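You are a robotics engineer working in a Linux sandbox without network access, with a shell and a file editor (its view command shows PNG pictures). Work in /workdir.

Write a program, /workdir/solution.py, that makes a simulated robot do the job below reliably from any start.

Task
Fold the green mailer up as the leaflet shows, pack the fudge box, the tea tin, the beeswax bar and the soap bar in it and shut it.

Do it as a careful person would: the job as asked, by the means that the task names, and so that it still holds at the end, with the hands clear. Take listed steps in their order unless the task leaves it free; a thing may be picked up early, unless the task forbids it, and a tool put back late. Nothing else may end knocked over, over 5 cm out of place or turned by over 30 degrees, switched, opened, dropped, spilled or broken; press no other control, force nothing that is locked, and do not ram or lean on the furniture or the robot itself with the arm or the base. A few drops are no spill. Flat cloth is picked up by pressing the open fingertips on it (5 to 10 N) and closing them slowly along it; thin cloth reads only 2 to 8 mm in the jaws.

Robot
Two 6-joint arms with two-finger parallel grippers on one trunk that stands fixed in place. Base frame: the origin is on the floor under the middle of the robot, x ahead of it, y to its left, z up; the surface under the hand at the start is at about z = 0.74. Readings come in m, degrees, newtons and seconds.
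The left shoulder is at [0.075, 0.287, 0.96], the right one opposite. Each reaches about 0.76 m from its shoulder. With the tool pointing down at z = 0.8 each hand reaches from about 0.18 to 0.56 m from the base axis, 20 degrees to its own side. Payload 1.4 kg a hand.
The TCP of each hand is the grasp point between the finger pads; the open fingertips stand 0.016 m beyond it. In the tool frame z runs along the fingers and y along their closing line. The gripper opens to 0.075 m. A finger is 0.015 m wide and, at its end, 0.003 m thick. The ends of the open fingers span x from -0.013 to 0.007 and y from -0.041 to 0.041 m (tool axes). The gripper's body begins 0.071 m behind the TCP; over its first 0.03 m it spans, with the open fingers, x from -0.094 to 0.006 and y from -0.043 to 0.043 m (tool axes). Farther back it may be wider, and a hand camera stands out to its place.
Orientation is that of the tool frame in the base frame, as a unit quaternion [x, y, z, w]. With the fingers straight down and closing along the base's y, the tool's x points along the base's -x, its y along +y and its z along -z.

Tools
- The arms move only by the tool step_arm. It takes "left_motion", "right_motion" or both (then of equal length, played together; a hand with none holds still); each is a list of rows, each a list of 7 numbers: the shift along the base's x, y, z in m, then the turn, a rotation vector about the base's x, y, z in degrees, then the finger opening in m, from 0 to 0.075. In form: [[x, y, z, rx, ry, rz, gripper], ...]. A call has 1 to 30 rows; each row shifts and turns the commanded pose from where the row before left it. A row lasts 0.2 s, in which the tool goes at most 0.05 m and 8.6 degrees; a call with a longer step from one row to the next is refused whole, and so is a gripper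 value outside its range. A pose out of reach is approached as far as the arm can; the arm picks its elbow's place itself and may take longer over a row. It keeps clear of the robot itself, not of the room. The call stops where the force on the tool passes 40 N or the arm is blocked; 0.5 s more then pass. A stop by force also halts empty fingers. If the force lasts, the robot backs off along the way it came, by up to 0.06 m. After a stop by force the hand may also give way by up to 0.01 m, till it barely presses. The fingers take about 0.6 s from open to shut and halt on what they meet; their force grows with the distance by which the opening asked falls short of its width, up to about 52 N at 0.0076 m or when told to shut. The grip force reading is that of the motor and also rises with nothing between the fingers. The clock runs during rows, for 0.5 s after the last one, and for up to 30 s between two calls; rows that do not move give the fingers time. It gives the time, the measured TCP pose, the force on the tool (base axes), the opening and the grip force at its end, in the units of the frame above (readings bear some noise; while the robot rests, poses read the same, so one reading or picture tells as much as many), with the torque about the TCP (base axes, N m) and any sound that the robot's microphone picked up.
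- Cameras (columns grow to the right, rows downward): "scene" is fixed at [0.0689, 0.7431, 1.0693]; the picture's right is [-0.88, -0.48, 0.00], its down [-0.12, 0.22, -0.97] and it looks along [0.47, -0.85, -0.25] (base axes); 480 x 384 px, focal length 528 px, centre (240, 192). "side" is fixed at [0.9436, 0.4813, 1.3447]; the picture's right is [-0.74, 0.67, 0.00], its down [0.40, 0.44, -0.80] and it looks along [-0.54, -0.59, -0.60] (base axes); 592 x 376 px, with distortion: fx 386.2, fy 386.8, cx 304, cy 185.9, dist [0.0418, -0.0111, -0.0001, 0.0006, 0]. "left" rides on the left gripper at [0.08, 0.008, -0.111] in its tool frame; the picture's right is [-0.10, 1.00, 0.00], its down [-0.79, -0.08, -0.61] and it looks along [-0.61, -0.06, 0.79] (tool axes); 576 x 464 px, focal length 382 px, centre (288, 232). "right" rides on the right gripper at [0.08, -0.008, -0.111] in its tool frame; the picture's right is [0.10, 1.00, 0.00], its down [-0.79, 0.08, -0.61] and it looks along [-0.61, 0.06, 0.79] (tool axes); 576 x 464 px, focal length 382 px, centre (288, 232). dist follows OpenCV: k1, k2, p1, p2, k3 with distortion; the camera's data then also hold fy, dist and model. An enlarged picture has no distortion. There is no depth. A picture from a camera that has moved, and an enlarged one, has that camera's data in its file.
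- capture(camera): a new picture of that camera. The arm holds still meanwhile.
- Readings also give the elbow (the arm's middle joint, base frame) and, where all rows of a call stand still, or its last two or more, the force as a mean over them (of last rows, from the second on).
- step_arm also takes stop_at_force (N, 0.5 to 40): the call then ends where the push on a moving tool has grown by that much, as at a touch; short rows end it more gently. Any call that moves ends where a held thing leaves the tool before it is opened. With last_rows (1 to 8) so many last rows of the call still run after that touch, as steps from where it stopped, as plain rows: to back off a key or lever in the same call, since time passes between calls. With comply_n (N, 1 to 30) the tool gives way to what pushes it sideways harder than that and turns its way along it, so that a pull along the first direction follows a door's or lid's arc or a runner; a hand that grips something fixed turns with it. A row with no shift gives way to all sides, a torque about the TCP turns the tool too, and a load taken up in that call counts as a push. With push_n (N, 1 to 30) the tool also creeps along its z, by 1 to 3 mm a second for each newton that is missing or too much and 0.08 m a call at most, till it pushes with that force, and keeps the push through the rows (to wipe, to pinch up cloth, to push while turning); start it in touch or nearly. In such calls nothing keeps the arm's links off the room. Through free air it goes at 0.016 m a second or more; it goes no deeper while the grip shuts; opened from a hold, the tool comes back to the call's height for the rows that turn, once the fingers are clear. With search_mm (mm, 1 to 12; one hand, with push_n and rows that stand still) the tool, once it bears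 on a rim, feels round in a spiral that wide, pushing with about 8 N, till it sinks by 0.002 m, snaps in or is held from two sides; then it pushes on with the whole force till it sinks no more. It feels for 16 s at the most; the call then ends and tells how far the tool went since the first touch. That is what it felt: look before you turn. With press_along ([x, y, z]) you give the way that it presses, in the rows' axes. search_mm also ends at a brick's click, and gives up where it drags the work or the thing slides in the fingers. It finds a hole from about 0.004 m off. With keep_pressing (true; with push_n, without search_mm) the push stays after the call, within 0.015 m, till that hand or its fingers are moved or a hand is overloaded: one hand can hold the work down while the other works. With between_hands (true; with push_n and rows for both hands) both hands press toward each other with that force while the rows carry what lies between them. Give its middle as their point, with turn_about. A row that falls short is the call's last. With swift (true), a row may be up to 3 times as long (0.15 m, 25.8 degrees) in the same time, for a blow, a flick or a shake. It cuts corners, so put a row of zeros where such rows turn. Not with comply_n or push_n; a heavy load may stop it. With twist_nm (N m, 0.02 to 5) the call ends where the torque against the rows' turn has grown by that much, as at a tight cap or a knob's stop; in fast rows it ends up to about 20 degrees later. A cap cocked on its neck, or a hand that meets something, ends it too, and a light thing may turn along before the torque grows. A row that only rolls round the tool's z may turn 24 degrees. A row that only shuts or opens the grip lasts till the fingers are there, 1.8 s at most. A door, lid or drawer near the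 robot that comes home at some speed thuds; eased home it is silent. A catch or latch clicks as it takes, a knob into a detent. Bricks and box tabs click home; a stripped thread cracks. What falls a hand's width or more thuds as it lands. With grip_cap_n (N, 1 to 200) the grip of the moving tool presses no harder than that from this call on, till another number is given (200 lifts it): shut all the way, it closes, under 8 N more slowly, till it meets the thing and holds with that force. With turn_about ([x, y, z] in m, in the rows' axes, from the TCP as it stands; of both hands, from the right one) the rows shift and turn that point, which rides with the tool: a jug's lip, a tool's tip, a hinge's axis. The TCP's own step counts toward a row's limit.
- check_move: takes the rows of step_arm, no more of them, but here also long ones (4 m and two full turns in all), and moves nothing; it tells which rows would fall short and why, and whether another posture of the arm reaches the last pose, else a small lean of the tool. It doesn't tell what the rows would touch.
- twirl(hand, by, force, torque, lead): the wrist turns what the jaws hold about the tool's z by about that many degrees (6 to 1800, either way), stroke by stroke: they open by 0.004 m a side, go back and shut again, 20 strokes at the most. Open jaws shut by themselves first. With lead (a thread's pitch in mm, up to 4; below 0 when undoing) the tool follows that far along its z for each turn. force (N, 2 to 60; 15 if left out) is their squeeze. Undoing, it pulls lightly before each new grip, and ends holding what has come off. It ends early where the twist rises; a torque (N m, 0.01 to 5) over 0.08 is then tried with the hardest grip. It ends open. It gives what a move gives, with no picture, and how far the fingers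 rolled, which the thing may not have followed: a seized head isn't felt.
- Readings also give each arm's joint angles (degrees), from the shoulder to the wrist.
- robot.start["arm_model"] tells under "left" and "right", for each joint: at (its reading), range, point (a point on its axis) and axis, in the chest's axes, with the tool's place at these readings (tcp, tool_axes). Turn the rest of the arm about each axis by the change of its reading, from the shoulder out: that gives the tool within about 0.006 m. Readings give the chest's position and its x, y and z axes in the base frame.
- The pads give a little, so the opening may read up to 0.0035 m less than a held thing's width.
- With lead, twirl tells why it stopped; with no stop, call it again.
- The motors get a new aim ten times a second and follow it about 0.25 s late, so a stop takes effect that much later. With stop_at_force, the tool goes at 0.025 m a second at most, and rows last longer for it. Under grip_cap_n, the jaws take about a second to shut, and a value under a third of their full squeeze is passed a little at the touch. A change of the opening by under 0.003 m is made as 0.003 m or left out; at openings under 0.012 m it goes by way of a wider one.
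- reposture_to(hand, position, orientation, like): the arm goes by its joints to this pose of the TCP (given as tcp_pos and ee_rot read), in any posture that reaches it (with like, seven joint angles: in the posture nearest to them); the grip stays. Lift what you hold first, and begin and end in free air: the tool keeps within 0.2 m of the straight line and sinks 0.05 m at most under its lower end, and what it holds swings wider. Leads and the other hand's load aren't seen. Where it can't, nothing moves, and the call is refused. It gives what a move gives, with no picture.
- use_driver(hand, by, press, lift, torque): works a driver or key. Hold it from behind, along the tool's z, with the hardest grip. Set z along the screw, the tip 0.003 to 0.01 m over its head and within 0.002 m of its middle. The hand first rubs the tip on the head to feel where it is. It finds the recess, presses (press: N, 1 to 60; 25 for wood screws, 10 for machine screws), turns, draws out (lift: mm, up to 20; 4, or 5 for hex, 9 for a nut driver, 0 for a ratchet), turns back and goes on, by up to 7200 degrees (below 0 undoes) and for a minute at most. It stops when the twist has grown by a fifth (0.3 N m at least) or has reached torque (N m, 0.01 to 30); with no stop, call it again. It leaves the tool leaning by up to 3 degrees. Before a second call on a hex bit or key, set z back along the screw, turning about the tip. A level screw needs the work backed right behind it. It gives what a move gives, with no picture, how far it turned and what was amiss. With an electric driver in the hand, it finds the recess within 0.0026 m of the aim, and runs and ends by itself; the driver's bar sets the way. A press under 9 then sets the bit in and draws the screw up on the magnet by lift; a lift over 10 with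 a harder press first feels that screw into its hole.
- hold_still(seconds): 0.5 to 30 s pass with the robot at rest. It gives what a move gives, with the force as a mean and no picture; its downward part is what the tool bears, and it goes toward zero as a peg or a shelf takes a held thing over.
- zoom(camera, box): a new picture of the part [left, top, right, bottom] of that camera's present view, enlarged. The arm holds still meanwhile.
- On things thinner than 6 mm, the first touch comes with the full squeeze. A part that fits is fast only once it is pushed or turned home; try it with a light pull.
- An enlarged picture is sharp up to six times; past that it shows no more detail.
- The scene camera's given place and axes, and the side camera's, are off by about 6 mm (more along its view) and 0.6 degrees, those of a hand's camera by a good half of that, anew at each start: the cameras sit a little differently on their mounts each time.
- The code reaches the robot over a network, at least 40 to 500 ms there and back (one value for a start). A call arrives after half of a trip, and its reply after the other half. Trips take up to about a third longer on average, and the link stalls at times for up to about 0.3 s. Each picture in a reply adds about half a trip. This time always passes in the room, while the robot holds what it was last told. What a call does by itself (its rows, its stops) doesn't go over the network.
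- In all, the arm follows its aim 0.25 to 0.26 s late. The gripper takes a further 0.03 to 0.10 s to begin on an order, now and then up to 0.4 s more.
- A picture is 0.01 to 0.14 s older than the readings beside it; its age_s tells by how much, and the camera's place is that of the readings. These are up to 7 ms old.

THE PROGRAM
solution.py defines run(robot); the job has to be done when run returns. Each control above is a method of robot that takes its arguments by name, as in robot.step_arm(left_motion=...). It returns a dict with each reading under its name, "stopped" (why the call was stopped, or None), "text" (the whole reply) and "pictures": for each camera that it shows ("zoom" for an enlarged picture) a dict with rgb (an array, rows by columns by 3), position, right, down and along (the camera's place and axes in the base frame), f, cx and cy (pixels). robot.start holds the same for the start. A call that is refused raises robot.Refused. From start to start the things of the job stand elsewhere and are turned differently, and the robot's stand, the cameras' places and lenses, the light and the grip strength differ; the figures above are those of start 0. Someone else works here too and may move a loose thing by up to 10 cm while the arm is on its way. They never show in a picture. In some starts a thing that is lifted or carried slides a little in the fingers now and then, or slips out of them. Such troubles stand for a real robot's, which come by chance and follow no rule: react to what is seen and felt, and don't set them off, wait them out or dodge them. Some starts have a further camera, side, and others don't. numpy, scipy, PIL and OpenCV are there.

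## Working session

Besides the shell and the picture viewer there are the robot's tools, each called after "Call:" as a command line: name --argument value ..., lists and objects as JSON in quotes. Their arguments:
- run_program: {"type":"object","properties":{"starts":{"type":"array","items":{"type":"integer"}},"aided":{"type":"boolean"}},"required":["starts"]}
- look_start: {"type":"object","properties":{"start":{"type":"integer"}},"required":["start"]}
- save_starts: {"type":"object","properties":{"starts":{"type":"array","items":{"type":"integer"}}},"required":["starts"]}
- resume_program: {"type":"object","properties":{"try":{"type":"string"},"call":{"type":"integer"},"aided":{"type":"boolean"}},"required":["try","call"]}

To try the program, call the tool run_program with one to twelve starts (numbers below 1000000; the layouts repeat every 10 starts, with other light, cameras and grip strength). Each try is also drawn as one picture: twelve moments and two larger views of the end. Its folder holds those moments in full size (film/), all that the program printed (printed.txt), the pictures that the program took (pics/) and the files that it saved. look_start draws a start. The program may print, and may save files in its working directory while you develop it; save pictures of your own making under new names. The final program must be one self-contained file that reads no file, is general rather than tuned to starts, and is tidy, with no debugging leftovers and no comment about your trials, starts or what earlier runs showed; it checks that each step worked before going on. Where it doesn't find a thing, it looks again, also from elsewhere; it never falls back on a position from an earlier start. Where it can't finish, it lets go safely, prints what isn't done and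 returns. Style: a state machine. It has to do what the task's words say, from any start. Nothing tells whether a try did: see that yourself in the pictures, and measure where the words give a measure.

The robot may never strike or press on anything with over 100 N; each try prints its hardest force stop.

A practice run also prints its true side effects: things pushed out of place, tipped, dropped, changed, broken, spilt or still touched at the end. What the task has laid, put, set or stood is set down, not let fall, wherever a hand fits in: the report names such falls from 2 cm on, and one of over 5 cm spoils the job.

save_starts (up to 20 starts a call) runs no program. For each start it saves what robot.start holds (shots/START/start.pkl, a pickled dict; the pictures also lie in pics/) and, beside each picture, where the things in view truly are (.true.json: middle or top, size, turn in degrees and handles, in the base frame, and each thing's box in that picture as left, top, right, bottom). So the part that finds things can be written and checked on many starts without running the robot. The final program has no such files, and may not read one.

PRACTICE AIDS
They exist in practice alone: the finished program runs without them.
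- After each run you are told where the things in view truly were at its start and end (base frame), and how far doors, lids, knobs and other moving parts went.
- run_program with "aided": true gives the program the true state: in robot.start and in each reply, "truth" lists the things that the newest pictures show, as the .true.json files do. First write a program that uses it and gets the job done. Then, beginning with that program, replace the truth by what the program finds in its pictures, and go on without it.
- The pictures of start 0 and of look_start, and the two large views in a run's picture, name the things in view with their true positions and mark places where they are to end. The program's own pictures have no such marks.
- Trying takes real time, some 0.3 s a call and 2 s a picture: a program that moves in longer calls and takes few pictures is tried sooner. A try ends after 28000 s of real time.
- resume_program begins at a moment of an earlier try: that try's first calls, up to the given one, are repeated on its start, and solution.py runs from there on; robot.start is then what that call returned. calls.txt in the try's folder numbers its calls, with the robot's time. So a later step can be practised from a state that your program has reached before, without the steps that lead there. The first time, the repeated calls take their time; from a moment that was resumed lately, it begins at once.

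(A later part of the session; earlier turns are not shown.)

```bash
cd /workdir; for s in 46 47 48 49; do echo "=== $s"; ./lb 095_start$s | uniq | cut -c1-170 | tail -32; done
```

```text
=== 46
 place_blank@191
 [196] blank [383 15] -76 | 398 13 742 -77.0 
 place_blank@201
 [205] blank [395 4] -84 | 409 2 742 -84.0 
 place_blank@210
 [215] blank [395 4] -84 | 409 2 742 -84.0 
 place_blank@222
 [227] blank [395 4] -84 | 409 2 742 -84.0 
 place_blank@232
 [237] blank [387 6] -87 | 402 4 742 -87.0 
 recalibrate@237 start_front@268
 [298] stopped in row 6 (right hand): the force on the tool passed its limit at 40 N (reset) [0.1, -0.3, -0.6] [-0.7, 0.0, -0.1]
!! start front: the arm stopped short: stopped in row 6 (right hand): the
 start_front@298
 [309] JUMP green mailer 28 0 hold
 start_front@332 raise_front@332,353 raise_back@353,381 fold_ears@381,411,438 roll_sides@438,459
 [469] JUMP green mailer 23 -3
 [472] stopped in row 5 (right hand): the force on the tool passed its limit at 42 N (reset) [-0.1, 1.3, 1.4] [-1.5, -0.2, 4.8]
!! roll sides: the arm stopped short: stopped in row 5 (right hand): the 
 roll_sides@472,540
 [549] JUMP green mailer 23 5
 [555] stopped in row 3 (right hand): the force on the tool passed its limit at 43 N (reset) [-0.9, 0.8, 1.0] [-2.5, -0.8, 5.6]
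!! roll sides: the arm stopped short: stopped in row 3 (right hand): the 
 roll_sides@555,604
 [631] stopped in row 14 (left hand): the force on the tool passed its limit at 40 N (reset) [-0.4, 0.2, 7.3] [0.3, -1.2, 0.2]
!! roll sides: the arm stopped short: stopped in row 14 (left hand): the 
 roll_sides@631
 [632] JUMP green mailer 55 1
 [671] left hand out of reach, approached as far as the arm can: row 4 (row 4: the arm would meet the robot's body; short by 0.003
!! roll sides: the arm stopped short: out of reach
STOPPED at roll_sides

=== 47
 place_blank@146
 [151] blank [370 -4] -103 | 364 -9 742 -103.0 
 place_blank@155
 [160] blank [385 6] -94 | 379 1 742 -95.0 
 place_blank@165
 [170] blank [385 -1] -94 | 379 -5 742 -94.0 
 place_blank@175
 [181] blank [387 2] -92 | 381 -3 742 -92.0 
 recalibrate@181 start_front@211
 [231] stopped in row 5 (right hand): the held thing left the tool (reset) [3.8, -1.7, 0.7] [0.0, 0.2, 0.3]
 [233] stopped in row 2 (right hand): the force on the tool passed its limit at 40 N (reset) [6.4, -1.9, 0.8] [-4.4, -2.8, 9.0]
!! start front: the arm stopped short: stopped in row 2 (right hand): the
 start_front@233,272 raise_front@272,288 raise_back@288,315 fold_ears@315,342,369 roll_sides@369,388
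 [398] JUMP green mailer 25 -2
 [398] stopped in row 14 (right hand): the force on the tool passed its limit at 55 N (reset) [0.0, 1.0, -0.1] [0.2, -1.0, -7.2]
!! roll sides: the arm stopped short: stopped in row 14 (right hand): the
 roll_sides@398,459,496,521 pack@521,553,575
 [576] right hand out of reach, approached as far as the arm can: row 5 (row 5: the arm would meet the other arm; short by 0.016 m
!! pack: the arm stopped short: out of reach
 pack@576
 [578] left hand out of reach, approached as far as the arm can: row 1 (row 1: the arm would meet the other arm; short by 0.017 m 
 [579] left hand out of reach, approached as far as the arm can: row 1 (row 1: the arm would meet the other arm; short by 0.027 m 
 [580] right hand out of reach, approached as far as the arm can: row 1 (row 1: the arm would meet the other arm; short by 0.02 m 
 [581] right hand out of reach, approached as far as the arm can: row 1 (row 1: the arm would meet the other arm; short by 0.027 m
 pack@624,646,661,674 start_tuck@677,694 finish_tuck@694,719 start_wings@719,737 finish_wings@737,752 shut_lid@752,775
 [777] right hand out of reach, approached as far as the arm can: row 2 (row 2: the arm would meet the robot's body; short by 0.01
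!! shut lid: the arm stopped short: out of reach
 shut_lid@777
 [778] right hand out of reach, approached as far as the arm can: row 1 (row 1: the arm would meet the robot's body; short by 0.00
!! shut lid: the arm stopped short: out of reach
STOPPED at shut_lid

=== 48
# 095_start48
 wake@0 calibrate@3
 [7] blank [399 130] -105 | 404 123 741 -105.0 
 calibrate@33 find_goods@33
 scan bees [ 501 -193] 17 e[-1 8] -0; tea [565 436] -31 e[-1 11] 0; soap [ 304 -222] -56 e[-3 10] 0; fudg [294 379] 55 e[-4 10] 0;
 find_goods@49 clear_table@49,68,82 place_blank@82
 [86] blank [399 132] -105 | 404 123 741 -105.0 
 place_blank@90
 [94] blank [391 10] -92 | 393 1 742 -93.0 
 recalibrate@94 start_front@124,156 raise_front@156,173 raise_back@173,198 fold_ears@198,228,255 roll_sides@255,275
 [286] JUMP green mailer 25 -2
 [286] stopped in row 13 (right hand): the force on the tool passed its limit at 56 N (reset) [0.6, 1.2, -0.1] [0.1, -0.7, 4.7]
!! roll sides: the arm stopped short: stopped in row 13 (right hand): the
 roll_sides@286
 [290] JUMP green mailer 35 -1
 [291] JUMP green mailer 62 6
 [294] JUMP green mailer 122 18 travel
!! roll sides: the mailer is not to be made out
 roll_sides@301
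 [312] right hand out of reach, approached as far as the arm can: row 3 (row 3: the arm would meet the robot's body; short by 0.00
!! roll sides: the arm stopped short: out of reach
 roll_sides@312
 [313] right hand out of reach, approached as far as the arm can: row 1 (row 1: the arm would meet the robot's body; short by 0.00
!! roll sides: the arm stopped short: out of reach
 roll_sides@313
 [314] right hand out of reach, approached as far as the arm can: row 1 (row 1: the arm would meet the robot's body; short by 0.00
!! roll sides: the arm stopped short: out of reach
 roll_sides@314
 [327] right hand out of reach, approached as far as the arm can: row 3 (row 3: the arm would meet the robot's body; short by 0.00
!! roll sides: the arm stopped short: out of reach
STOPPED at roll_sides

=== 49
 [132] blank [423 221] 176 | 429 220 742 176.0 
 place_blank@141
 [145] blank [421 89] -174 | 428 87 742 -174.0 
 place_blank@150
 [154] blank [444 104] -157 | 451 102 742 -157.0 
 place_blank@159
 [164] blank [454 67] -151 | 461 64 742 -151.0 
 place_blank@171
 [175] blank [391 16] -132 | 397 13 742 -131.0 
 place_blank@181
 [185] blank [376 -4] -126 | 382 -7 742 -126.0 
 place_blank@190
 [196] blank [390 16] -115 | 396 14 742 -115.0 
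 place_blank@204
 [209] blank [391 19] -114 | 397 16 742 -114.0 
 place_blank@213
 [218] blank [374 -38] -108 | 380 -41 742 -107.0 
 place_blank@223
 [228] blank [395 -16] -93 | 400 -19 742 -93.0 
 place_blank@233
 [237] blank [392 -17] -92 | 397 -19 742 -92.0 
 place_blank@242
 [246] blank [391 -9] -91 | 396 -12 742 -91.0 
 recalibrate@246 start_front@271
 [291] stopped in row 5 (right hand): the held thing left the tool (reset) [1.1, -1.2, 1.5] [-1.2, 0.5, 1.1]
 start_front@306 raise_front@306,325 raise_back@325,354 fold_ears@354,383,411 roll_sides@411,431
 [442] JUMP green mailer 28 -5
 [445] stopped in row 4 (right hand): the force on the tool passed its limit at 46 N (reset) [0.8, 0.2, 0.0] [-0.1, -0.3, 0.1]
!! roll sides: the arm stopped short: stopped in row 4 (right hand): the 
 roll_sides@445,509,529,549,568
STOPPED at roll_sides
```

```bash
cd /workdir; ./lv 095_start47 386 398 210; echo; ./lv 095_start49 431 445 210; echo; ./lv 093_start31 372 392 200 | head -24; diff <(sed -n '/def hold_back_wall/,/def end_roll/p' /tmp/dev_093/h_fold.py) /dev/null | cut -c3-; sed -n '/def roll_side/,$p' /tmp/dev_093/h_fold.py; grep -n "^ROLL" -A1 /tmp/dev_093/h_fold.py
```

```text
 [386] .stand_back travel lr | 380 -1 741 -89.0 LfE=81 RfE=80 Router=40 LbE=77
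 see 385 4 -89 t0 err [5 5] 0 sh 0.57 front=84 back=64 LfE=82 LbE=77 RfE=80 RbE=78 Router=41
== roll_sides @388
 [389] .pinch travel l | 380 -1 741 -89.0 LbE=77 LfE=81 back=62 front=85
 [390] .pinch l [-121.5 36.3 101.3] m[0 1 1] r0 g39.8 F2 | 380 -1 741 -89.0 LbE=77 LfE=81 back=62 front=85
 [391] .pinch l [-116.9 45.7 56.4] m[-1 2 0] r0 g39.8 F2 | 380 -1 741 -89.0 LbE=77 LfE=81 back=62 front=85
 [392] .pinch l [-116. 45.5 56.9] m[0 2 1] r1 g2.0 F4 | 382 0 742 -88.0 LbE=76 LfE=81 back=62 front=84
 [393] .hold_back_wall l [-103.3 21.7 42.4] m[2 3 4] r1 g2.0 P[0 0 -13] F16 | 382 -1 742 -88.0 LbE=90 LfE=81 back=91 front=84
 [394] .begin_roll travel r | 383 -1 742 -88.0 LbE=89 LfE=81 back=92 front=84
 [395] .begin_roll r [201.3 -9.1 53.3] m[2 -1 1] r0 g0.0 F2 | 383 -1 742 -88.0 LbE=89 LfE=81 Router=37 RfE=79
 [396] .begin_roll r [111.9 -9.7 88.5] m[2 -2 0] r1 g12.1 P[-4 1 -2] F4 | 381 0 742 -89.0 Rinner=7 LbE=90 Rtop=7 LfE=81 Router=90 RfE=90 RbE=90 Rwing=-4
 [397] .roll_side l [-104.2 24.1 44.2] m[1 2 2] r1 g2.0 P[0 0 -5] F9 | 374 5 742 -93.0 Rinner=4 LbE=95 Rtop=4 LfE=81 Router=90 RbE=90 RfE=90
 [398] JUMP green mailer 25 -2
 [398] stopped in row 14 (right hand): the force on the tool passed its limit at 55 N (reset) [0.0, 1.0, -0.1] [0.2, -1.0, -7.2]
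!! roll sides: the arm stopped short: stopped in row 14 (right hand): the
== roll_sides @398

 [432] .pinch travel l | 383 1 741 -90.0 LbE=76 LfE=82 back=62 front=84
 [433] .pinch l [-122.1 37.5 103.4] m[1 1 3] r0 g39.7 F2 | 383 1 741 -90.0 LbE=76 LfE=82 back=62 front=84
 [435] .pinch l [-117.9 44.5 56.2] m[-2 0 0] r0 g39.7 F2 | 383 1 741 -90.0 LbE=76 LfE=82 back=62 front=84
 [436] .pinch l [-116.8 44.2 56.2] m[-1 0 0] r0 g2.1 F2 | 383 1 742 -90.0 LbE=76 LfE=82 back=63 front=84
 [437] .hold_back_wall l [-105.1 20.1 39.9] m[0 1 1] r0 g2.1 P[0 0 -12] F12 | 384 1 741 -89.0 LbE=89 LfE=82 back=92 front=84
 [438] .begin_roll travel r | 384 1 741 -89.0 LbE=89 LfE=82 back=92 front=84
 [439] .begin_roll r [202.6 -7.6 48.5] m[1 0 -1] r0 g0.0 F3 | 384 1 741 -89.0 LbE=89 LfE=82 Router=35 RfE=81
 [440] .begin_roll r [111.6 -8.1 87.6] m[1 0 -1] r1 g12.0 P[-2 0 0] F4 | 384 1 742 -89.0 Rinner=8 LbE=89 Rtop=8 LfE=82 RfE=90 Router=89 RbE=90 Rwing=-6
 [441] .roll_side l [-105.6 20.4 42. ] m[0 -2 0] r1 g2.1 P[1 0 -5] F8 | 381 2 742 -90.0 Rinner=5 LbE=91 Rtop=6 LfE=82 Router=90 RfE=90 RbE=90
 [442] JUMP green mailer 28 -5
 [442] .end_roll r [93.3 19.9 62. ] m[-6 28 51] r7 g32.1 P[-4 10 -30] F34 | 378 30 742 -95.0 LbE=100 Rtop=75 RbE=98 Router=91 LfE=82 RfE=96
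 [443] .end_roll r [134.7 16.9 27.1] m[29 25 15] r9 g0.0 F8 | 380 33 742 -94.0 Rtop=108 LbE=100 Router=15 RbE=75 LfE=82 RfE=81
 [444] .end_roll r [134.8 16.7 26.9] m[29 25 15] r9 g0.0 F9 | 380 33 742 -94.0 Rtop=108 LbE=100 Router=15 RbE=75 LfE=82 RfE=81
 [445] stopped in row 4 (right hand): the force on the tool passed its limit at 46 N (reset) [0.8, 0.2, 0.0] [-0.1, -0.3, 0.1]
!! roll sides: the arm stopped short: stopped in row 4 (right hand): the 
== roll_sides @445

 [373] .pinch travel l | 377 2 741 -89.0 LbE=76 LfE=81 back=63 front=85
 [374] .pinch l [-123.3 38. 100.8] m[-1 1 0] r0 g40.0 F1 | 377 2 741 -89.0 LbE=76 LfE=81 back=63 front=85
 [375] .pinch l [-117.8 45.4 57.4] m[-2 1 1] r0 g40.0 F2 | 377 2 741 -89.0 LbE=76 LfE=81 back=63 front=85
 [376] .pinch l [-116. 45. 56.2] m[0 0 -1] r0 g2.0 F4 | 381 0 742 -87.0 LbE=75 LfE=81 back=63 front=85
 [377] .hold_back_wall l [-102.4 21. 40.3] m[2 2 1] r1 g2.0 P[0 1 -12] F14 | 382 0 742 -86.0 LbE=87 LfE=81 back=92 front=85
 [378] .roll_side travel r | 382 0 742 -86.0 LbE=87 LfE=81 back=92 front=85
 [379] .roll_side r [203.3 -8.1 53.6] m[1 0 -2] r0 g0.0 F3 | 382 0 742 -86.0 LbE=87 LfE=81 Router=37 RfE=80
 [380] .begin_roll r [101.5 -5.7 86.2] m[3 2 1] r1 g44.8 P[-2 0 -2] F4 | 382 0 742 -86.0 Rinner=27 Rtop=18 LbE=87 LfE=81 RfE=90 Router=90 RbE=90 Rwing=-5
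 [381] .roll_side l [-105. 22.1 42.5] m[0 0 0] r0 g2.0 P[0 0 -5] F8 | 382 1 741 -86.0 Rinner=27 Rtop=18 LbE=87 LfE=81 RfE=90 Router=90 RbE=90
 [382] .end_roll r [99.9 -6.4 10.4] m[1 2 0] r1 g31.6 P[2 0 1] F3 | 380 1 741 -86.0 Rinner=73 Router=89 RfE=90 LbE=88 Rtop=89 LfE=81 RbE=90
 [383] .end_roll r [106.3 -9.1 10. ] m[1 -1 1] r1 g8.4 F6 | 380 3 742 -87.0 Router=90 Rinner=105 RfE=90 LbE=89 Rtop=75 LfE=81 RbE=90
 [384] .end_roll r [105.8 -9.4 10. ] m[0 -1 1] r1 g9.0 F4 | 380 3 742 -87.0 Router=90 Rinner=105 RfE=90 LbE=89 Rtop=75 LfE=81 RbE=90
 [385] .end_roll r [105.4 -9.2 7.1] m[0 -1 -2] r1 g9.2 F3 | 380 3 742 -87.0 Router=90 Rinner=100 RfE=90 LbE=89 Rtop=80 LfE=81 RbE=90
 [386] .end_roll r [106.8 -8.6 7.6] m[1 -1 -1] r1 g8.4 F3 | 380 3 742 -87.0 Router=90 Rinner=101 RfE=90 LbE=89 Rtop=80 LfE=81 RbE=90
 [387] .end_roll r [106.2 -9. 7.7] m[1 -1 -1] r1 g9.0 F3 | 380 3 742 -87.0 Router=90 Rinner=101 RfE=90 LbE=89 Rtop=80 LfE=81 RbE=90
 [388] .end_roll r [106.3 -9.1 7.4] m[1 -1 -1] r1 g9.0 F2 | 380 3 742 -87.0 Router=90 Rinner=101 RfE=90 LbE=89 Rtop=80 LfE=81 RbE=90
 [389] .end_roll r [106.2 -9.1 7.5] m[1 -1 -1] r1 g8.4 F5 | 380 3 742 -87.0 Router=90 Rinner=101 RfE=90 LbE=89 Rtop=80 LfE=81 RbE=90
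 [390] .end_roll r [106.3 -9.1 7.5] m[1 -1 -1] r1 g9.0 F4 | 380 3 742 -87.0 Router=90 Rinner=101 RfE=90 LbE=89 Rtop=80 LfE=81 RbE=90
 [391] .end_roll r [106.1 -9.1 7.5] m[0 -1 -1] r1 g9.0 F3 | 380 3 742 -87.0 Router=90 Rinner=101 RfE=90 LbE=89 Rtop=80 LfE=81 RbE=90
 [392] .end_roll r [107.7 -9.2 7.9] m[2 -1 -1] r1 g30.0 F3 | 380 3 742 -87.0 Router=90 Rinner=100 RfE=90 LbE=89 Rtop=79 LfE=81 RbE=90
14d0
    def hold_back_wall(self, arm):
        """Pull the back wall upright by an ear, and press that ear on the floor."""
        rig, wall, ear = self.rig, self.mailer.angles["back"], self.mailer.angles[arm.name + " back ear"]
        rig.pinch({arm: self.back_pinch(arm, 0.04, wall, ear)}, rise=0.02)
        rig.move({arm: [self.back_pinch(arm, SHUT, (wall + 90) / 2, (ear + 90) / 2, 1), self.back_pinch(arm, SHUT, down=2),
                        self.back_pinch(arm, SHUT, down=12)]}, 0.08, rest=2)
        self.mailer = self.mailer.bent({"back": 88, arm.name + " back ear": 90})

    def begin_roll(self, arm):
        """Swing the outer wall up against the ears and start the inner wall over it."""
        self.rig.move({arm: [self.rolling(arm, outer, roll, 38, 45, 3, force) for outer, roll, force in
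                             ((50, 10, 0.7), (70, 16, 1), (88, 22, 1.2), (90, 42, 1.4))]}, 0.08)

    def end_roll(self, arm):
    def roll_side(self, arm):
        """Raise a side's outer wall, roll its inner wall in and lock it; tells whether both tabs clicked."""
        rig, other = self.rig, self.rig.other(arm)
        if self.mailer.angles[other.name + " inner"] > 60:
            self.raise_side(arm)
            rig.move({arm: self.rolling(arm, 90, 42, 38, 45, 3, 1.4), other: self.front_pinch(other, SHUT, 89, down=10)}, 0.08)
        else:
            if self.mailer.angles[arm.name + " outer"] < 25:
                self.raise_side(arm)
                self.lower_side(arm)
                self.release(other)
                self.survey((arm.name + " outer", "front", "back"))
            self.hold_back_wall(other)
            outer = self.mailer.angles[arm.name + " outer"] - 3
            rig.travel({arm: raised(self.rolling(arm, outer, 0, 85, off=15), 0.03)})
            rig.move({arm: [self.rolling(arm, outer, 0, 80, off=15), self.rolling(arm, outer, 0, 38, off=13)]}, 0.1, rest=2)
            self.begin_roll(arm)
            rig.move({other: self.back_pinch(other, SHUT, 88, down=5, clear=True)}, 0.08)
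        locked = self.end_roll(arm)
        if self.mailer.angles[other.name + " inner"] < 60:
            rig.move({other: self.back_pinch(other, SHUT, 88, 78, down=6)}, 0.08)
        self.release(other)
        return locked
47:ROLL = [(62, 38, 42, 3, 1.7), (85, 38, 30, 2, 2), (105, 38, 20, 2, 2.3), (122, 38, 12, 1, 2.5), (138, 46, 8, 1, 2.7),
48-        (152, 54, 5, 0, 2.5), (162, 56, 3, 0, 1.5)]
```

```bash
cd /workdir; for r in runs/09[0-5]_*; do awk -v r=${r#runs/} '/begin_roll r \[1[01]|begin_roll l \[-1[01]|\.roll_side [lr].* ; /{print r, $0} /\.end_roll/{if(!e)print r, $0; e=1; next} {e=0}' $r/log.txt 2>/dev/null; done | sed -E 's/ (LbE|RbE|LfE|RfE|Rwing|Lwing|front|back)=[-0-9]+//g' | cut -c1-190; ls runs/095_start47 | head -5; cat lv
```

```text
093_start31   [380] .begin_roll r [101.5  -5.7  86.2] m[3 2 1] r1 g44.8 P[-2  0 -2] F4 | 382 0 742 -86.0  Rinner=27 Rtop=18 Router=90
093_start31   [382] .end_roll r [99.9 -6.4 10.4] m[1 2 0] r1 g31.6 P[2 0 1] F3 | 380 1 741 -86.0  Rinner=73 Router=89 Rtop=89
093_start31   [410] .end_roll r [112.4 -15.7   7.4] m[13 -8 -3] r3 g31.8 P[ 0  1 -1] F6 | 383 4 741 -86.0  Router=90 Rinner=100 Rtop=79
093_start31   [411] .end_roll r [108.2 -13.3   7.7] m[ 3 -5 -1] r1 g8.6 F4 | 384 3 742 -86.0  Router=90 Rinner=100 Rtop=80
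093_start31   [436] .roll_side l [-99.8  -7.6  86.5] m[-1  0  1] r1 g45.2 P[ 2  1 -3] F5 ; r [ 57.7 -63.   40.8] m[2 4 1] r1 g2.4 P[ -1   0 -11] F9 | 397 -4 741 -84.0  Linner=13 Ltop=19 Lout
093_start31   [437] .end_roll l [-94.1  -5.2  13.7] m[5 3 3] r2 g31.8 P[-2  0 -1] F4 | 397 -4 742 -84.0  Linner=63 Louter=89 Ltop=98 Rinner=100 Rtop=79 Router=90
093_start31   [440] .end_roll l [-102.5   -6.4    7. ] m[ 3  2 -2] r1 g9.2 F5 | 397 -3 742 -83.0  Louter=90 Linner=100 Ltop=80 Rinner=100 Rtop=79 Router=90
094_start45   [336] .begin_roll r [100.9  -5.4  91. ] m[2 3 6] r1 g44.8 P[-4  1 -4] F6 | 389 -2 741 -88.0  Rinner=23 Rtop=16 Router=90
094_start45   [339] .end_roll r [98.4 -2.  17.5] m[-1  6  7] r1 g32.3 P[ 0  1 -4] F3 | 388 -1 742 -89.0  Router=89 Rinner=106 Rtop=56
094_start45   [400] .end_roll r [72.7  5.5 62.6] m[-26  14  52] r6 g31.2 P[ -3  12 -31] F31 | 406 -9 741 -83.0  Rinner=80 Rtop=37 Router=74
094_start45   [471] .end_roll r [71.9 12.  62.7] m[-27  20  52] r7 g30.8 P[ -3  11 -29] F31 | 407 -14 741 -82.0  Rinner=80 Rtop=36 Router=76
094_start45   [508] .end_roll r [71.2 12.3 62.8] m[-28  20  52] r7 g30.8 P[ -3  11 -29] F32 | 408 -14 741 -83.0  Rinner=80 Rtop=36 Router=76
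095_start46   [467] .begin_roll r [109.1  -8.1  90.7] m[-1  0  2] r1 g12.0 P[-2  0 -1] F5 | 390 8 742 -91.0  Rinner=7 Rtop=8 Router=90
095_start46   [469] .end_roll r [97.6 28.8 62.2] m[-1 37 52] r8 g31.8 P[ -3   8 -26] F32 | 382 34 742 -95.0  Rtop=76 Router=91
095_start46   [510] .begin_roll r [106.4 -31.6  76. ] m[0 1 2] r0 g34.8 F4 | 397 -6 741 -87.0  Rinner=9 Router=20 Rtop=103
095_start46   [511] .begin_roll r [105.4  -7.1  18.9] m[-1  1  0] r0 g34.8 F3 | 397 -6 742 -87.0  Router=35 Rtop=53
095_start46   [513] .end_roll r [108.  -7.  16.] m[2 1 4] r1 g2.1 F6 | 396 -1 741 -88.0  Router=35 Rtop=53
095_start46   [552] .end_roll r [70.8  3.  60.3] m[-28  11  50] r6 g30.9 P[ -2  12 -29] F33 | 416 5 741 -78.0  Rinner=76 Rtop=43 Router=74
095_start46   [592] .end_roll r [95.1 -6.7 13.8] m[-4  1  3] r1 g31.8 P[ 2  0 -2] F4 | 394 9 741 -89.0  Router=89 Rinner=80 Rtop=86
095_start46   [595] .end_roll r [102.1  -4.1  12.2] m[-4  4  1] r1 g9.3 F4 | 396 7 742 -89.0  Router=90 Rinner=99 Rtop=81
095_start46   [630] .roll_side l [-108.    -9.7   87.1] m[ 2 -2 -1] r0 g12.9 P[ 0 -1  1] F4 ; r [ 58.6 -65.   40. ] m[3 2 1] r2 g2.4 P[  0   0 -11] F8 | 390 -7 742 -92.0 t1 Linner=4 Ltop=8 L
095_start46   [666] .begin_roll l [-117.8   -8.9   55.3] m[ 2 -1  2] r1 g74.7 F3 | 387 1 742 -91.0  Ltop=50 Louter=44 Rinner=98 Rtop=81 Router=90
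095_start46   [668] .end_roll l [-121.5  -10.6   31.6] m[-23  -3  21] r5 g37.2 P[  5  11 -24] F27 | 387 -2 741 -91.0  Ltop=66 Louter=58 Linner=3 Rinner=98 Rtop=81 Router=90
095_start47   [396] .begin_roll r [111.9  -9.7  88.5] m[ 2 -2  0] r1 g12.1 P[-4  1 -2] F4 | 381 0 742 -89.0  Rinner=7 Rtop=7 Router=90
095_start47   [431] .begin_roll r [108.7  -8.1  90.9] m[-2  0  2] r1 g12.1 P[-2  0 -1] F4 | 393 0 742 -87.0  Rinner=7 Rtop=27 Router=86
095_start47   [433] .end_roll r [80.3 56.  71.5] m[-19  64  61] r14 g32.0 P[ -2   3 -19] F19 | 396 1 741 -85.0  Rinner=10 Rtop=74 Router=90
095_start47   [481] .begin_roll r [119.9  -7.3  55.6] m[1 1 1] r0 g74.5 F4 | 385 -2 742 -89.0  Rtop=65 Rinner=35 Router=53
095_start47   [484] .end_roll r [92.6 -3.8 16.9] m[-6  4  6] r2 g32.0 P[ 3  1 -3] F4 | 381 7 742 -92.0  Router=89 Rinner=67 Rtop=95
095_start47   [487] .end_roll r [102.1  -3.5   9.5] m[-4  5 -2] r1 g9.4 F6 | 382 2 743 -92.0 t1 Router=90 Rinner=99 Rtop=82
095_start47   [509] .roll_side l [-107.7  -10.5   85.5] m[ 2 -2 -2] r1 g12.9 P[ 0 -1  1] F3 ; r [ 59.2 -64.9  40.4] m[4 2 1] r1 g2.3 P[ -1   0 -11] F9 | 390 -5 743 -92.0 t1 Linner=4 Ltop=5 L
095_start47   [510] .end_roll l [-91.8  -5.1  15.4] m[7 3 5] r2 g32.0 P[-3  0 -2] F4 | 390 -5 742 -92.0  Louter=89 Linner=63 Ltop=98 Rinner=98 Rtop=82 Router=90
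095_start47   [513] .end_roll l [-101.    -6.9    7.3] m[ 5  1 -4] r1 g9.4 F8 | 390 -3 742 -91.0  Louter=90 Linner=100 Ltop=81 Rinner=98 Rtop=82 Router=90
095_start48   [284] .begin_roll r [111.8 -10.1  86.8] m[ 1 -2 -2] r0 g12.0 P[-3  0 -1] F5 | 387 -7 742 -89.0  Rinner=7 Rtop=7 Router=90
095_start49   [440] .begin_roll r [111.6  -8.1  87.6] m[ 1  0 -1] r1 g12.0 P[-2  0  0] F4 | 384 1 742 -89.0  Rinner=8 Rtop=8 Router=89
095_start49   [442] .end_roll r [93.3 19.9 62. ] m[-6 28 51] r7 g32.1 P[ -4  10 -30] F34 | 378 30 742 -95.0  Rtop=75 Router=91
095_start49   [482] .end_roll r [111.6  -9.6   8.2] m[13 -2 -2] r3 g31.5 P[ 0  0 -1] F5 | 396 1 741 -88.0  Router=5 Rtop=46
095_start49   [578] .begin_roll r [105.2 -12.6  90. ] m[-5 -5  1] r1 g12.0 P[0 0 0] F2 | 392 6 742 -87.0  Router=4
095_start49   [580] .end_roll r [108.6  -6.8   9.8] m[10  1 -1] r2 g31.7 P[ 0 -1 -1] F4 | 392 5 741 -87.0  Router=8 Rtop=58
c_0.pkl
c_109.pkl
c_118.pkl
c_127.pkl
c_136.pkl
#!/bin/sh
# full log between two calls: lv pattern from to [width]
d=$(ls -d /workdir/runs/$1* | tail -1); awk -v a=$2 -v b=$3 '{ if (match($0,/[\[@][0-9]+[\] ]/) && RSTART<22 && $0 !~ /^ (loc|put|scan|see)/) n=substr($0,RSTART+1,RLENGTH-2)+0; if (n>=a && n<=b) print }' $d/log.txt | sed 's/  */ /g; s/\[ /[/g' | cut -c1-${4:-220}
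```

```bash
cd /workdir; ./lv 094_start45 334 366 200 | sed -E 's/ (LbE|LfE|Rwing|Lwing|front|back)=[-0-9]+//g' | cut -c1-170; ./lv 095_start47 481 494 200 | sed -E 's/ (LbE|LfE|Rwing|Lwing|front|back)=[-0-9]+//g' | cut -c1-170; for r in runs/0[5-8]*; do awk -v r=${r#runs/} '/\.end_roll/{if(!e)print r, $0; e=1; next} {e=0}' $r/log.txt 2>/dev/null; done | grep -E "top=" | sed -E 's/ (LbE|RbE|LfE|RfE|Rwing|Lwing|front|back)=[-0-9]+//g; s/  */ /g' | cut -c1-170 | tail -20
```

```text
 [334] .roll_side travel r | 389 -2 742 -88.0
 [335] .roll_side r [204.5 -8.5 55.1] m[1 -1 1] r0 g0.0 F2 | 389 -2 742 -88.0 Router=35 RfE=77
 [336] .begin_roll r [100.9 -5.4 91. ] m[2 3 6] r1 g44.8 P[-4 1 -4] F6 | 389 -2 741 -88.0 Rinner=23 Rtop=16 Router=90 RfE=90 RbE=90
 [337] .roll_side l [-103.9 24.5 45.1] m[1 3 3] r1 g1.9 P[1 1 -6] F11 | 389 -2 741 -89.0 Rinner=22 Rtop=16 Router=90 RfE=91 RbE=90
 [338] stopped in row 13 (right hand): the held thing left the tool (reset) [0.0, 0.1, 0.7] [0.5, 0.1, 0.2]
 [339] .end_roll r [98.4 -2. 17.5] m[-1 6 7] r1 g32.3 P[0 1 -4] F3 | 388 -1 742 -89.0 Router=89 Rinner=106 RfE=89 Rtop=56 RbE=90
 [340] .end_roll r [104.7 -2.2 17.1] m[-1 6 5] r1 g8.4 F5 | 389 -1 741 -89.0 Router=90 Rinner=120 RfE=90 Rtop=59 RbE=90
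 [341] .end_roll r [104.8 -2.2 17.1] m[-1 6 5] r1 g8.7 F5 | 389 -1 741 -89.0 Router=90 Rinner=120 RfE=90 Rtop=60 RbE=90
 [342] .end_roll r [104.9 -2.3 13.7] m[-1 6 2] r1 g9.1 F3 | 389 -1 742 -89.0 Router=90 Rinner=119 RfE=90 Rtop=61 RbE=90
 [343] .end_roll r [104.6 -2.6 13.7] m[-1 5 2] r1 g8.4 F4 | 389 -1 742 -89.0 Router=90 Rinner=119 RfE=90 Rtop=61 RbE=90
 [344] .end_roll r [105.4 -2. 13.5] m[0 6 2] r1 g30.4 F1 | 389 -1 742 -89.0 Router=90 Rinner=113 RfE=90 Rtop=56 RbE=90
 [345] .end_roll r [103.4 -3.4 20.5] m[-3 5 2] r1 g30.4 F4 | 389 -1 742 -89.0 Router=90 Rinner=112 RfE=90 Rtop=54 RbE=90
 [346] .end_roll r [104.7 -3.9 20.5] m[-1 4 2] r1 g8.4 F2 | 390 -1 742 -89.0 Router=90 Rinner=122 RfE=90 Rtop=58 RbE=90
 [347] .end_roll r [105.6 -3.5 20.5] m[0 5 2] r1 g8.7 F1 | 390 -1 742 -89.0 Router=90 Rinner=121 RfE=90 Rtop=59 RbE=90
 [348] .end_roll r [106.4 -4.9 14.8] m[0 3 -4] r1 g8.7 F2 | 389 -2 743 -89.0 t1 Router=90 Rinner=118 RfE=90 Rtop=61 RbE=90
 [349] .end_roll r [107.3 -4.8 15.2] m[1 3 -4] r1 g8.4 F2 | 389 -2 744 -89.0 t1 Router=90 Rinner=118 RfE=90 Rtop=61 RbE=90
 [350] .end_roll r [105.1 -5.1 16.9] m[-1 3 -2] r1 g30.4 F5 | 390 -3 743 -89.0 t1 Router=90 Rinner=114 RfE=90 Rtop=54 RbE=90
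 [351] .end_roll r [105. -5. 17.1] m[-1 3 -2] r1 g30.4 F5 | 390 -3 742 -89.0 t1 Router=90 Rinner=114 RfE=90 Rtop=53 RbE=90
 [352] .end_roll r [106.1 -4.9 19.8] m[0 3 1] r1 g8.4 F2 | 391 -2 743 -89.0 t1 Router=90 Rinner=122 RfE=90 Rtop=57 RbE=90
 [353] .end_roll r [106.9 -4.4 19.8] m[1 4 1] r1 g8.7 F2 | 391 -2 743 -89.0 t1 Router=90 Rinner=121 RfE=90 Rtop=59 RbE=90
 [354] .end_roll r [104.2 -7.8 16. ] m[-2 0 -3] r1 g8.7 F1 | 390 -2 742 -89.0 Router=90 Rinner=119 RfE=90 Rtop=61 RbE=90
 [355] .end_roll r [104.4 -7.7 16.4] m[-2 0 -2] r1 g8.4 F1 | 390 -2 742 -89.0 Router=90 Rinner=119 RfE=90 Rtop=61 RbE=90
 [356] .end_roll r [103.7 -7.5 17.2] m[-2 1 -1] r1 g30.4 F2 | 390 -2 742 -89.0 Router=90 Rinner=113 RfE=90 Rtop=54 RbE=90
 [357] .end_roll r [103.6 -7.4 17.4] m[-2 1 -1] r1 g30.4 F3 | 390 -2 742 -89.0 Router=90 Rinner=113 RfE=90 Rtop=54 RbE=90
 [358] .end_roll r [106.9 -39.3 88.9] m[1 -1 2] r1 g30.4 F3 | 387 0 742 -91.0 Rinner=72 RfE=82 Rtop=33 Router=52 RbE=86
 [359] .roll_side l [-111.8 26.6 44.5] m[3 4 3] r1 g1.9 P[0 -1 -6] F6 | 387 0 742 -91.0 Rinner=72 RfE=82 Rtop=33 Router=51 RbE=87
 [360] .release l [-112.6 25.2 43.2] m[2 2 1] r1 g1.9 F2 | 387 0 742 -91.0 Rinner=73 RfE=82 Rtop=33 Router=51 RbE=87
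 [361] .release l [-111.6 24.7 43.4] m[3 2 1] r1 g30.0 F3 | 387 0 741 -91.0 Rinner=72 RfE=82 Rtop=33 Router=51 RbE=76
 [362] .release l [-118.9 -2.4 104.8] m[2 1 1] r1 g30.0 F4 | 387 0 741 -91.0 Rinner=72 RfE=82 Rtop=33 Router=51 RbE=76
 [363] .stand_back travel lr | 387 0 741 -91.0 Rtop=33 Rinner=72 RfE=82 Router=51
 see 389 8 -91 t0 err [2 8] -0 sh 0.46 RfE=84 RbE=86 Router=84(51) Rtop=92(33) Rinner=92(72)
== roll_sides @365
 [366] .pinch travel l | 387 0 741 -91.0
 [481] .begin_roll r [119.9 -7.3 55.6] m[1 1 1] r0 g74.5 F4 | 385 -2 742 -89.0 Rtop=65 Rinner=35 Router=53 RfE=82 RbE=88
 [482] .begin_roll r [79. -20.7 59.7] m[-5 -13 0] r3 g69.0 P[-6 2 -2] F7 | 379 4 742 -93.0 t1 Rtop=54 Rinner=33 Router=90 RfE=93 RbE=90
 [483] .roll_side l [-108.6 23.1 41.2] m[-3 1 -1] r1 g2.0 P[0 0 -4] F9 | 380 7 744 -93.0 t2 Rtop=54 Rinner=33 RfE=93 Router=90 RbE=90
 [484] .end_roll r [92.6 -3.8 16.9] m[-6 4 6] r2 g32.0 P[3 1 -3] F4 | 381 7 742 -92.0 Router=89 Rinner=67 Rtop=95 RfE=90 RbE=90
 [485] .end_roll r [101.9 -1.6 17.8] m[-4 6 6] r2 g8.6 F3 | 383 3 741 -91.0 Router=90 Rinner=110 Rtop=70 RfE=90 RbE=90
 [486] .end_roll r [102. -1.4 17.8] m[-4 7 6] r2 g9.0 F3 | 383 3 741 -91.0 Router=90 Rinner=110 Rtop=70 RfE=90 RbE=90
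 [487] heard: click, click
 [487] .end_roll r [102.1 -3.5 9.5] m[-4 5 -2] r1 g9.4 F6 | 382 2 743 -92.0 t1 Router=90 Rinner=99 RfE=90 RbE=90 Rtop=82
 [488] .end_roll r [103.7 -4.7 15. ] m[-2 3 3] r1 g30.4 F3 | 382 1 743 -92.0 t1 Router=90 Rinner=98 RfE=90 Rtop=82 RbE=90
 [489] .end_roll r [109.3 -39.6 78.8] m[4 -1 -1] r1 g30.4 F5 | 383 1 743 -91.0 t1 Rtop=82 RfE=90 Rinner=98 Router=90 RbE=90
 [490] .roll_side l [-114.8 23.9 41.2] m[0 1 -1] r0 g2.0 P[0 -1 -4] F4 | 384 1 742 -91.0 Rtop=82 RfE=90 Rinner=98 Router=90 RbE=90
 [491] .release l [-119.6 24.7 39.9] m[-5 2 -2] r0 g2.0 F3 | 385 1 742 -91.0 Rtop=82 RfE=90 Rinner=98 Router=90 RbE=90
 [492] .release l [-119.7 24.7 40. ] m[-5 2 -2] r0 g30.0 F4 | 386 1 741 -91.0 Rtop=82 RfE=90 Rinner=98 Router=90 RbE=90
 [493] .release l [-120.5 -1.7 102.7] m[0 1 -1] r0 g30.0 F2 | 386 1 741 -91.0 Rtop=82 RfE=90 Rinner=98 Router=90 RbE=90
 [494] .stand_back travel lr | 386 1 741 -91.0 Rtop=82 RfE=90 Router=90 Rinner=98
 see 390 7 -91 t0 err [4 6] 0 sh 0.56 RfE=86(90) RbE=90 Router=91 Rtop=90(82) Rinner=90(98)
== roll_sides @496
089_start4 [367] .end_roll r [98.2 -5.5 15.3] m[-1 3 5] r1 g31.3 P[ 2 0 -3] F4 | 392 -6 741 -89.0 Rinner=70 Router=89 Rtop=90
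089_start4 [370] .end_roll r [104.8 -7.1 12. ] m[-1 1 3] r1 g9.2 F3 | 392 -5 742 -89.0 Router=90 Rinner=100 Rtop=81
089_start4 [390] .end_roll l [-90.9 -3.5 16. ] m[8 4 5] r2 g31.9 P[-2 1 -2] F3 | 416 -24 742 -82.0 Louter=89 Linner=63 Ltop=98 Rinner=99 Rtop=80 Router=90
089_start4 [393] .end_roll l [-98.4 -3. 16.4] m[7 5 8] r2 g9.2 F4 | 416 -23 742 -82.0 Louter=90 Linner=100 Ltop=81 Rinner=99 Rtop=80 Router=90
```

```bash
cd /workdir; F='s/ (LbE|LfE|Rwing|Lwing)=[-0-9()]+//g'; ./lv 095_start46 472 592 220 | sed -E "$F" | grep -vE "\.(pinch|release|back_off|stand_back)|end_roll.* g(8|9|2)\.[0-9] F" | cut -c1-165; echo; ./lv 095_start46 628 671 260 | sed -E "$F; s/ R(inner|top|outer|bE|fE)=[-0-9()]+//g" | cut -c1-200
```

```text
 [472] stopped in row 5 (right hand): the force on the tool passed its limit at 42 N (reset) [-0.1, 1.3, 1.4] [-1.5, -0.2, 4.8]
!! roll sides: the arm stopped short: stopped in row 5 (right hand): the 
== roll_sides @472
 see 371 51 -97 t0 err [-7 -1] -1 sh 0.46 front=84 back=76 RfE=86 RbE=77 Router=125 Rtop=75(48) Rinner=94(2)
 [491] .square_up l [-54.3 -70. 40.2] m[1 0 1] r0 g2.4 F4 | 393 1 742 -90.0 t1 front=83 back=74 RfE=82
 see 386 -4 -90 t0 err [-7 -4] 0 sh 0.42 front=83 back=74 RfE=82 RbE=72 Router=120(50) Rtop=77(48) Rinner=94(2)
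 [507] .hold_back_wall l [-97.5 18.1 39.3] m[7 -2 0] r2 g2.1 P[-1 -1 -11] F14 | 397 -6 742 -87.0 back=92 front=83
 [509] .begin_roll travel r | 397 -6 742 -87.0 Rinner=5 RfE=81 Rtop=74 Router=41
 [510] .begin_roll r [106.4 -31.6 76. ] m[0 1 2] r0 g34.8 F4 | 397 -6 741 -87.0 RfE=81 Rinner=9 Router=20 RbE=88 Rtop=103
 [511] .begin_roll r [105.4 -7.1 18.9] m[-1 1 0] r0 g34.8 F3 | 397 -6 742 -87.0 RfE=81 Router=35 RbE=88 Rtop=53
 [512] .roll_side l [-103.1 20.7 43.4] m[2 -2 1] r1 g2.1 P[0 0 -6] F7 | 397 -6 742 -87.0 RfE=81 Router=35 RbE=83 Rtop=53
 [517] .end_roll r [103.6 -5.4 13.3] m[-2 3 2] r1 g30.0 F3 | 395 -2 742 -88.0 RfE=81 Router=30 RbE=82 Rtop=53
 [518] .end_roll r [103.8 -6.8 21.4] m[-2 1 3] r1 g30.0 F2 | 395 -2 742 -88.0 RfE=81 Router=30 RbE=82 Rtop=53
 [523] .end_roll r [108.8 -2.9 18. ] m[3 5 -1] r1 g30.0 F4 | 395 -2 742 -88.0 RfE=81 Router=34 RbE=83 Rtop=53
 [524] .end_roll r [108.7 -2.8 18.1] m[3 5 -1] r1 g30.0 F3 | 395 -2 742 -88.0 RfE=81 Router=34 RbE=83 Rtop=53
 [529] .end_roll r [107. -2.4 20.1] m[1 6 1] r1 g30.0 F2 | 394 -2 742 -88.0 RfE=81 Router=34 RbE=83 Rtop=53
 [530] .end_roll r [106.9 -2.3 20.2] m[1 6 1] r1 g30.0 F3 | 394 -2 742 -88.0 RfE=81 Router=34 RbE=83 Rtop=53
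 [531] .end_roll r [105.5 -36.6 88.7] m[0 2 1] r1 g30.0 F3 | 394 -2 742 -88.0 RfE=81 Rtop=53 Router=34 RbE=83
 [532] .roll_side l [-113.7 22.6 44. ] m[1 -1 2] r1 g2.1 P[0 1 -7] F5 | 394 -2 741 -88.0 RfE=81 Rtop=53 Router=34
 see 386 -3 -89 t0 err [-7 0] -0 sh 0.39 front=124 back=75 RfE=79 RbE=74 Router=63(35) Rtop=79(50) Rinner=100(-0)
 see 386 -3 -89 t0 err [-7 0] -0 sh 0.39 front=124 back=75 RfE=79 RbE=74 Router=63(35) Rtop=79(50) Rinner=100(-0)
== roll_sides @540
 [545] .hold_back_wall l [-101. 18.3 38.7] m[4 -2 -1] r1 g2.1 P[-1 0 -11] F13 | 400 -4 742 -85.0 back=92 front=84
 [547] .begin_roll travel r | 400 -4 742 -85.0 Rtop=50 RfE=81 back=92
 [548] .begin_roll r [158.9 -32.8 92.6] m[2 0 -1] r0 g75.0 F2 | 400 -4 742 -85.0 Rtop=50 RfE=81 Router=35
 [549] JUMP green mailer 23 5
 [549] .begin_roll r [134.5 5.3 58. ] m[22 13 -4] r5 g75.0 F15 | 413 15 741 -80.0 RfE=81 Rtop=104 Router=17 RbE=88
 [550] .begin_roll r [55.9 2.8 91.9] m[-28 11 33] r9 g68.7 P[-2 1 -4] F1 | 417 20 741 -79.0 Rinner=5 RfE=97 Rtop=99 Router=70 front=84
 [551] .roll_side l [-118.2 25.6 42. ] m[-13 3 0] r4 g2.1 P[1 -2 -4] F8 | 416 9 741 -79.0 Rinner=6 RfE=103 Rtop=97 Router=75 front=85
 [552] .end_roll r [70.8 3. 60.3] m[-28 11 50] r6 g30.9 P[-2 12 -29] F33 | 416 5 741 -78.0 Rinner=76 RfE=89 Rtop=43 Router=74 front=86
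 [553] .end_roll r [85.3 3.8 57.1] m[-20 12 45] r5 g0.0 F30 | 416 5 741 -78.0 Rinner=80 RfE=90 Rtop=40 Router=75 RbE=94
 [554] .end_roll r [84.7 3.9 57. ] m[-21 12 45] r5 g0.0 F29 | 416 5 741 -78.0 Rinner=82 RfE=91 Rtop=38 Router=76 RbE=96
 [555] stopped in row 3 (right hand): the force on the tool passed its limit at 43 N (reset) [-0.9, 0.8, 1.0] [-2.5, -0.8, 5.6]
!! roll sides: the arm stopped short: stopped in row 3 (right hand): the 
== roll_sides @555
 see 409 -10 -79 t0 err [-7 -2] -1 sh 0.50 front=84 back=76 RfE=82 RbE=77 Router=42 Rtop=83(58) Rinner=102(46)
 [573] .square_up l [-53.3 -69.8 39.6] m[2 1 0] r1 g2.4 F4 | 396 0 742 -89.0 front=83 back=73 RfE=81
 see 389 -1 -89 t0 err [-7 -1] -0 sh 0.48 front=83 back=73 RfE=81 RbE=73 Router=42 Rtop=84(58) Rinner=102(46)
 [585] .hold_back_wall l [-98.8 17. 37.6] m[6 -3 -2] r1 g2.1 P[-1 -1 -10] F11 | 400 0 742 -87.0 back=92 front=83
 [587] .begin_roll travel r | 400 0 742 -87.0 Rinner=46 Rtop=58 RfE=81 Router=38
 [588] .begin_roll r [167.1 -32.1 81.3] m[1 0 0] r0 g75.0 F3 | 400 0 742 -87.0 Rtop=58 Rinner=46 RfE=81 Router=38
 [589] .begin_roll r [122.8 -7.8 51.5] m[1 0 1] r0 g75.0 F2 | 400 0 742 -87.0 Rinner=47 RfE=81 Rtop=59 Router=40 RbE=88
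 [590] .begin_roll r [82.4 -19.3 56.8] m[-2 -11 -3] r2 g72.3 P[-5 1 0] F8 | 395 7 741 -90.0 Rinner=46 Rtop=54 RfE=88 Router=82 RbE=89
 [591] .roll_side l [-108.4 19.3 41.4] m[-3 -3 -1] r1 g2.1 P[0 0 -5] F9 | 394 10 743 -90.0 t1 Rtop=54 Rinner=46 RfE=89 Router=88 RbE=89
 [592] .end_roll r [95.1 -6.7 13.8] m[-4 1 3] r1 g31.8 P[2 0 -2] F4 | 394 9 741 -89.0 Router=89 Rinner=80 RfE=89 Rtop=86 RbE=90

 [628] .raise_side r [58.4 -64.1 39.7] m[3 2 0] r1 g2.4 P[0 0 -12] F14 ; l [-130.6 -8.6 106.5] m[0 -1 0] r0 g0.0 P[1 0 0] F4 | 390 -7 741 -92.0 Linner=6 Ltop=10 front=91 Louter=70
 [629] .raise_side l [-109.1 -6.3 103.6] m[1 2 0] r1 g12.9 P[-2 -2 2] F4 | 390 -7 741 -92.0 Linner=6 Ltop=10 front=91 Louter=85
 [630] .roll_side l [-108. -9.7 87.1] m[2 -2 -1] r0 g12.9 P[0 -1 1] F4 ; r [58.6 -65. 40. ] m[3 2 1] r2 g2.4 P[0 0 -11] F8 | 390 -7 742 -92.0 t1 Linner=4 Ltop=8 front=90 Louter=89
 [631] stopped in row 14 (left hand): the force on the tool passed its limit at 40 N (reset) [-0.4, 0.2, 7.3] [0.3, -1.2, 0.2]
!! roll sides: the arm stopped short: stopped in row 14 (left hand): the 
== roll_sides @631
 [632] JUMP green mailer 55 1
 [632] .back_off l [-91.8 9.3 58.2] m[5 3 -8] r1 g39.6 F3 ; r [70. -66.1 38.4] m[0 0 0] r0 g30.6 F3 | 399 -76 741 -94.0 front=90 Ltop=52 Linner=2 Louter=51
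 [633] .back_off l [-99.6 -16.3 101.6] m[2 0 -9] r1 g39.6 F3 | 399 -76 741 -94.0 front=90 Ltop=50 Louter=48
 [634] .back_off l [-102.5 -19.8 179.7] m[-1 -3 -11] r1 g39.6 F4 | 399 -76 741 -94.0 front=90 back=88 Ltop=50
 [635] .back_off r [88.4 -69.4 85.5] m[-1 -2 1] r1 g30.6 F3 | 399 -76 741 -94.0 front=90 Ltop=50
 [636] .back_off r [87.4 -69.3 165.5] m[-2 -2 1] r1 g30.6 F3 | 399 -76 741 -94.0 front=90 Ltop=50 Louter=48
 [638] .stand_back travel lr | 399 -76 741 -94.0 Ltop=50
 see 392 -80 -94 t0 err [-7 -4] -0 sh 0.46 front=88 back=87 Louter=52 Ltop=48 Linner=64(2)
 [645] .pinch travel r | 399 -76 741 -94.0 front=90 back=88
 [646] .pinch r [72.4 -67.1 78.8] m[-2 2 -1] r0 g39.9 F2 | 399 -76 741 -94.0 front=90 back=88
 [647] .pinch r [55. -66.5 37.7] m[0 1 -2] r0 g39.9 F1 | 399 -76 741 -94.0 front=90 back=88
 [648] .pinch r [55.5 -66.7 37.1] m[1 1 -2] r0 g2.4 F3 | 398 -77 742 -94.0 t1 front=90 back=88
 [649] .square_up r [57.3 -69. 37.4] m[2 -1 -2] r1 g2.4 F4 | 389 1 742 -90.0 t1 front=90 back=88
 [650] .release r [57.2 -69. 37.4] m[2 -1 -2] r1 g2.4 F2 | 389 1 742 -90.0 t1 front=90 back=88
 [651] .release r [55.8 -68.6 37.8] m[1 -1 -2] r1 g30.3 F4 | 388 2 741 -90.0 front=90 back=88
 [652] .release r [72.5 -67.8 107.4] m[-2 1 2] r1 g30.3 F3 | 388 2 741 -90.0 front=90 back=88
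 [653] .stand_back travel lr | 388 2 741 -90.0 Ltop=50 Louter=48
 see 382 -3 -91 t0 err [-6 -5] -1 sh 0.38 front=88 back=86 Louter=47 Ltop=52 Linner=71(2)
 see 382 -3 -91 t0 err [-6 -5] -1 sh 0.38 front=88 back=86 Louter=47 Ltop=52 Linner=71(2)
 [658] .pinch travel r | 388 2 741 -90.0 front=90 back=88
 [659] .pinch r [71.4 -67. 80.9] m[-3 2 1] r0 g39.9 F2 | 388 2 741 -90.0 front=90 back=88
 [661] .pinch r [55.4 -67. 40.3] m[0 1 1] r0 g39.9 F3 | 388 2 741 -90.0 front=90 back=88
 [662] .pinch r [55.5 -67.8 39.5] m[0 0 0] r0 g2.4 F3 | 387 1 742 -90.0 t1 front=90 back=88
 [663] .roll_side r [53.9 -65.6 40.8] m[-1 2 1] r1 g2.4 P[0 0 -10] F10 | 387 1 742 -91.0 front=90 back=88
 [664] .begin_roll travel l | 387 1 742 -91.0 front=90 Ltop=50 Louter=48
 [665] .begin_roll l [-164.9 -32.9 84.7] m[0 0 0] r0 g74.7 F3 | 387 1 742 -91.0 Ltop=50 front=90 Louter=45
 [666] .begin_roll l [-117.8 -8.9 55.3] m[2 -1 2] r1 g74.7 F3 | 387 1 742 -91.0 Ltop=50 Louter=44 front=90
 [667] .begin_roll l [-85.2 -9.1 57.6] m[-1 -1 -2] r0 g68.4 P[5 0 1] F9 | 388 0 743 -91.0 t1 Ltop=16 Linner=-4 Louter=90 front=91
 [668] .end_roll l [-121.5 -10.6 31.6] m[-23 -3 21] r5 g37.2 P[5 11 -24] F27 | 387 -2 741 -91.0 Ltop=66 Louter=58 Linner=3 front=90
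 [669] .end_roll l [-122.8 -11.3 31.8] m[-17 -3 20] r4 g37.2 F23 | 387 -2 741 -91.0 Ltop=67 Louter=59 Linner=3 front=90
 [670] .end_roll l [-123. -10.9 31.7] m[-17 -3 20] r5 g37.5 F24 | 387 -2 741 -91.0 Ltop=67 Louter=59 Linner=4 front=90
 [671] left hand out of reach, approached as far as the arm can: row 4 (row 4: the arm would meet the robot's body; short by 0.003 m and 1.0 degrees)
!! roll sides: the arm stopped short: out of reach
STOPPED at roll_sides
```

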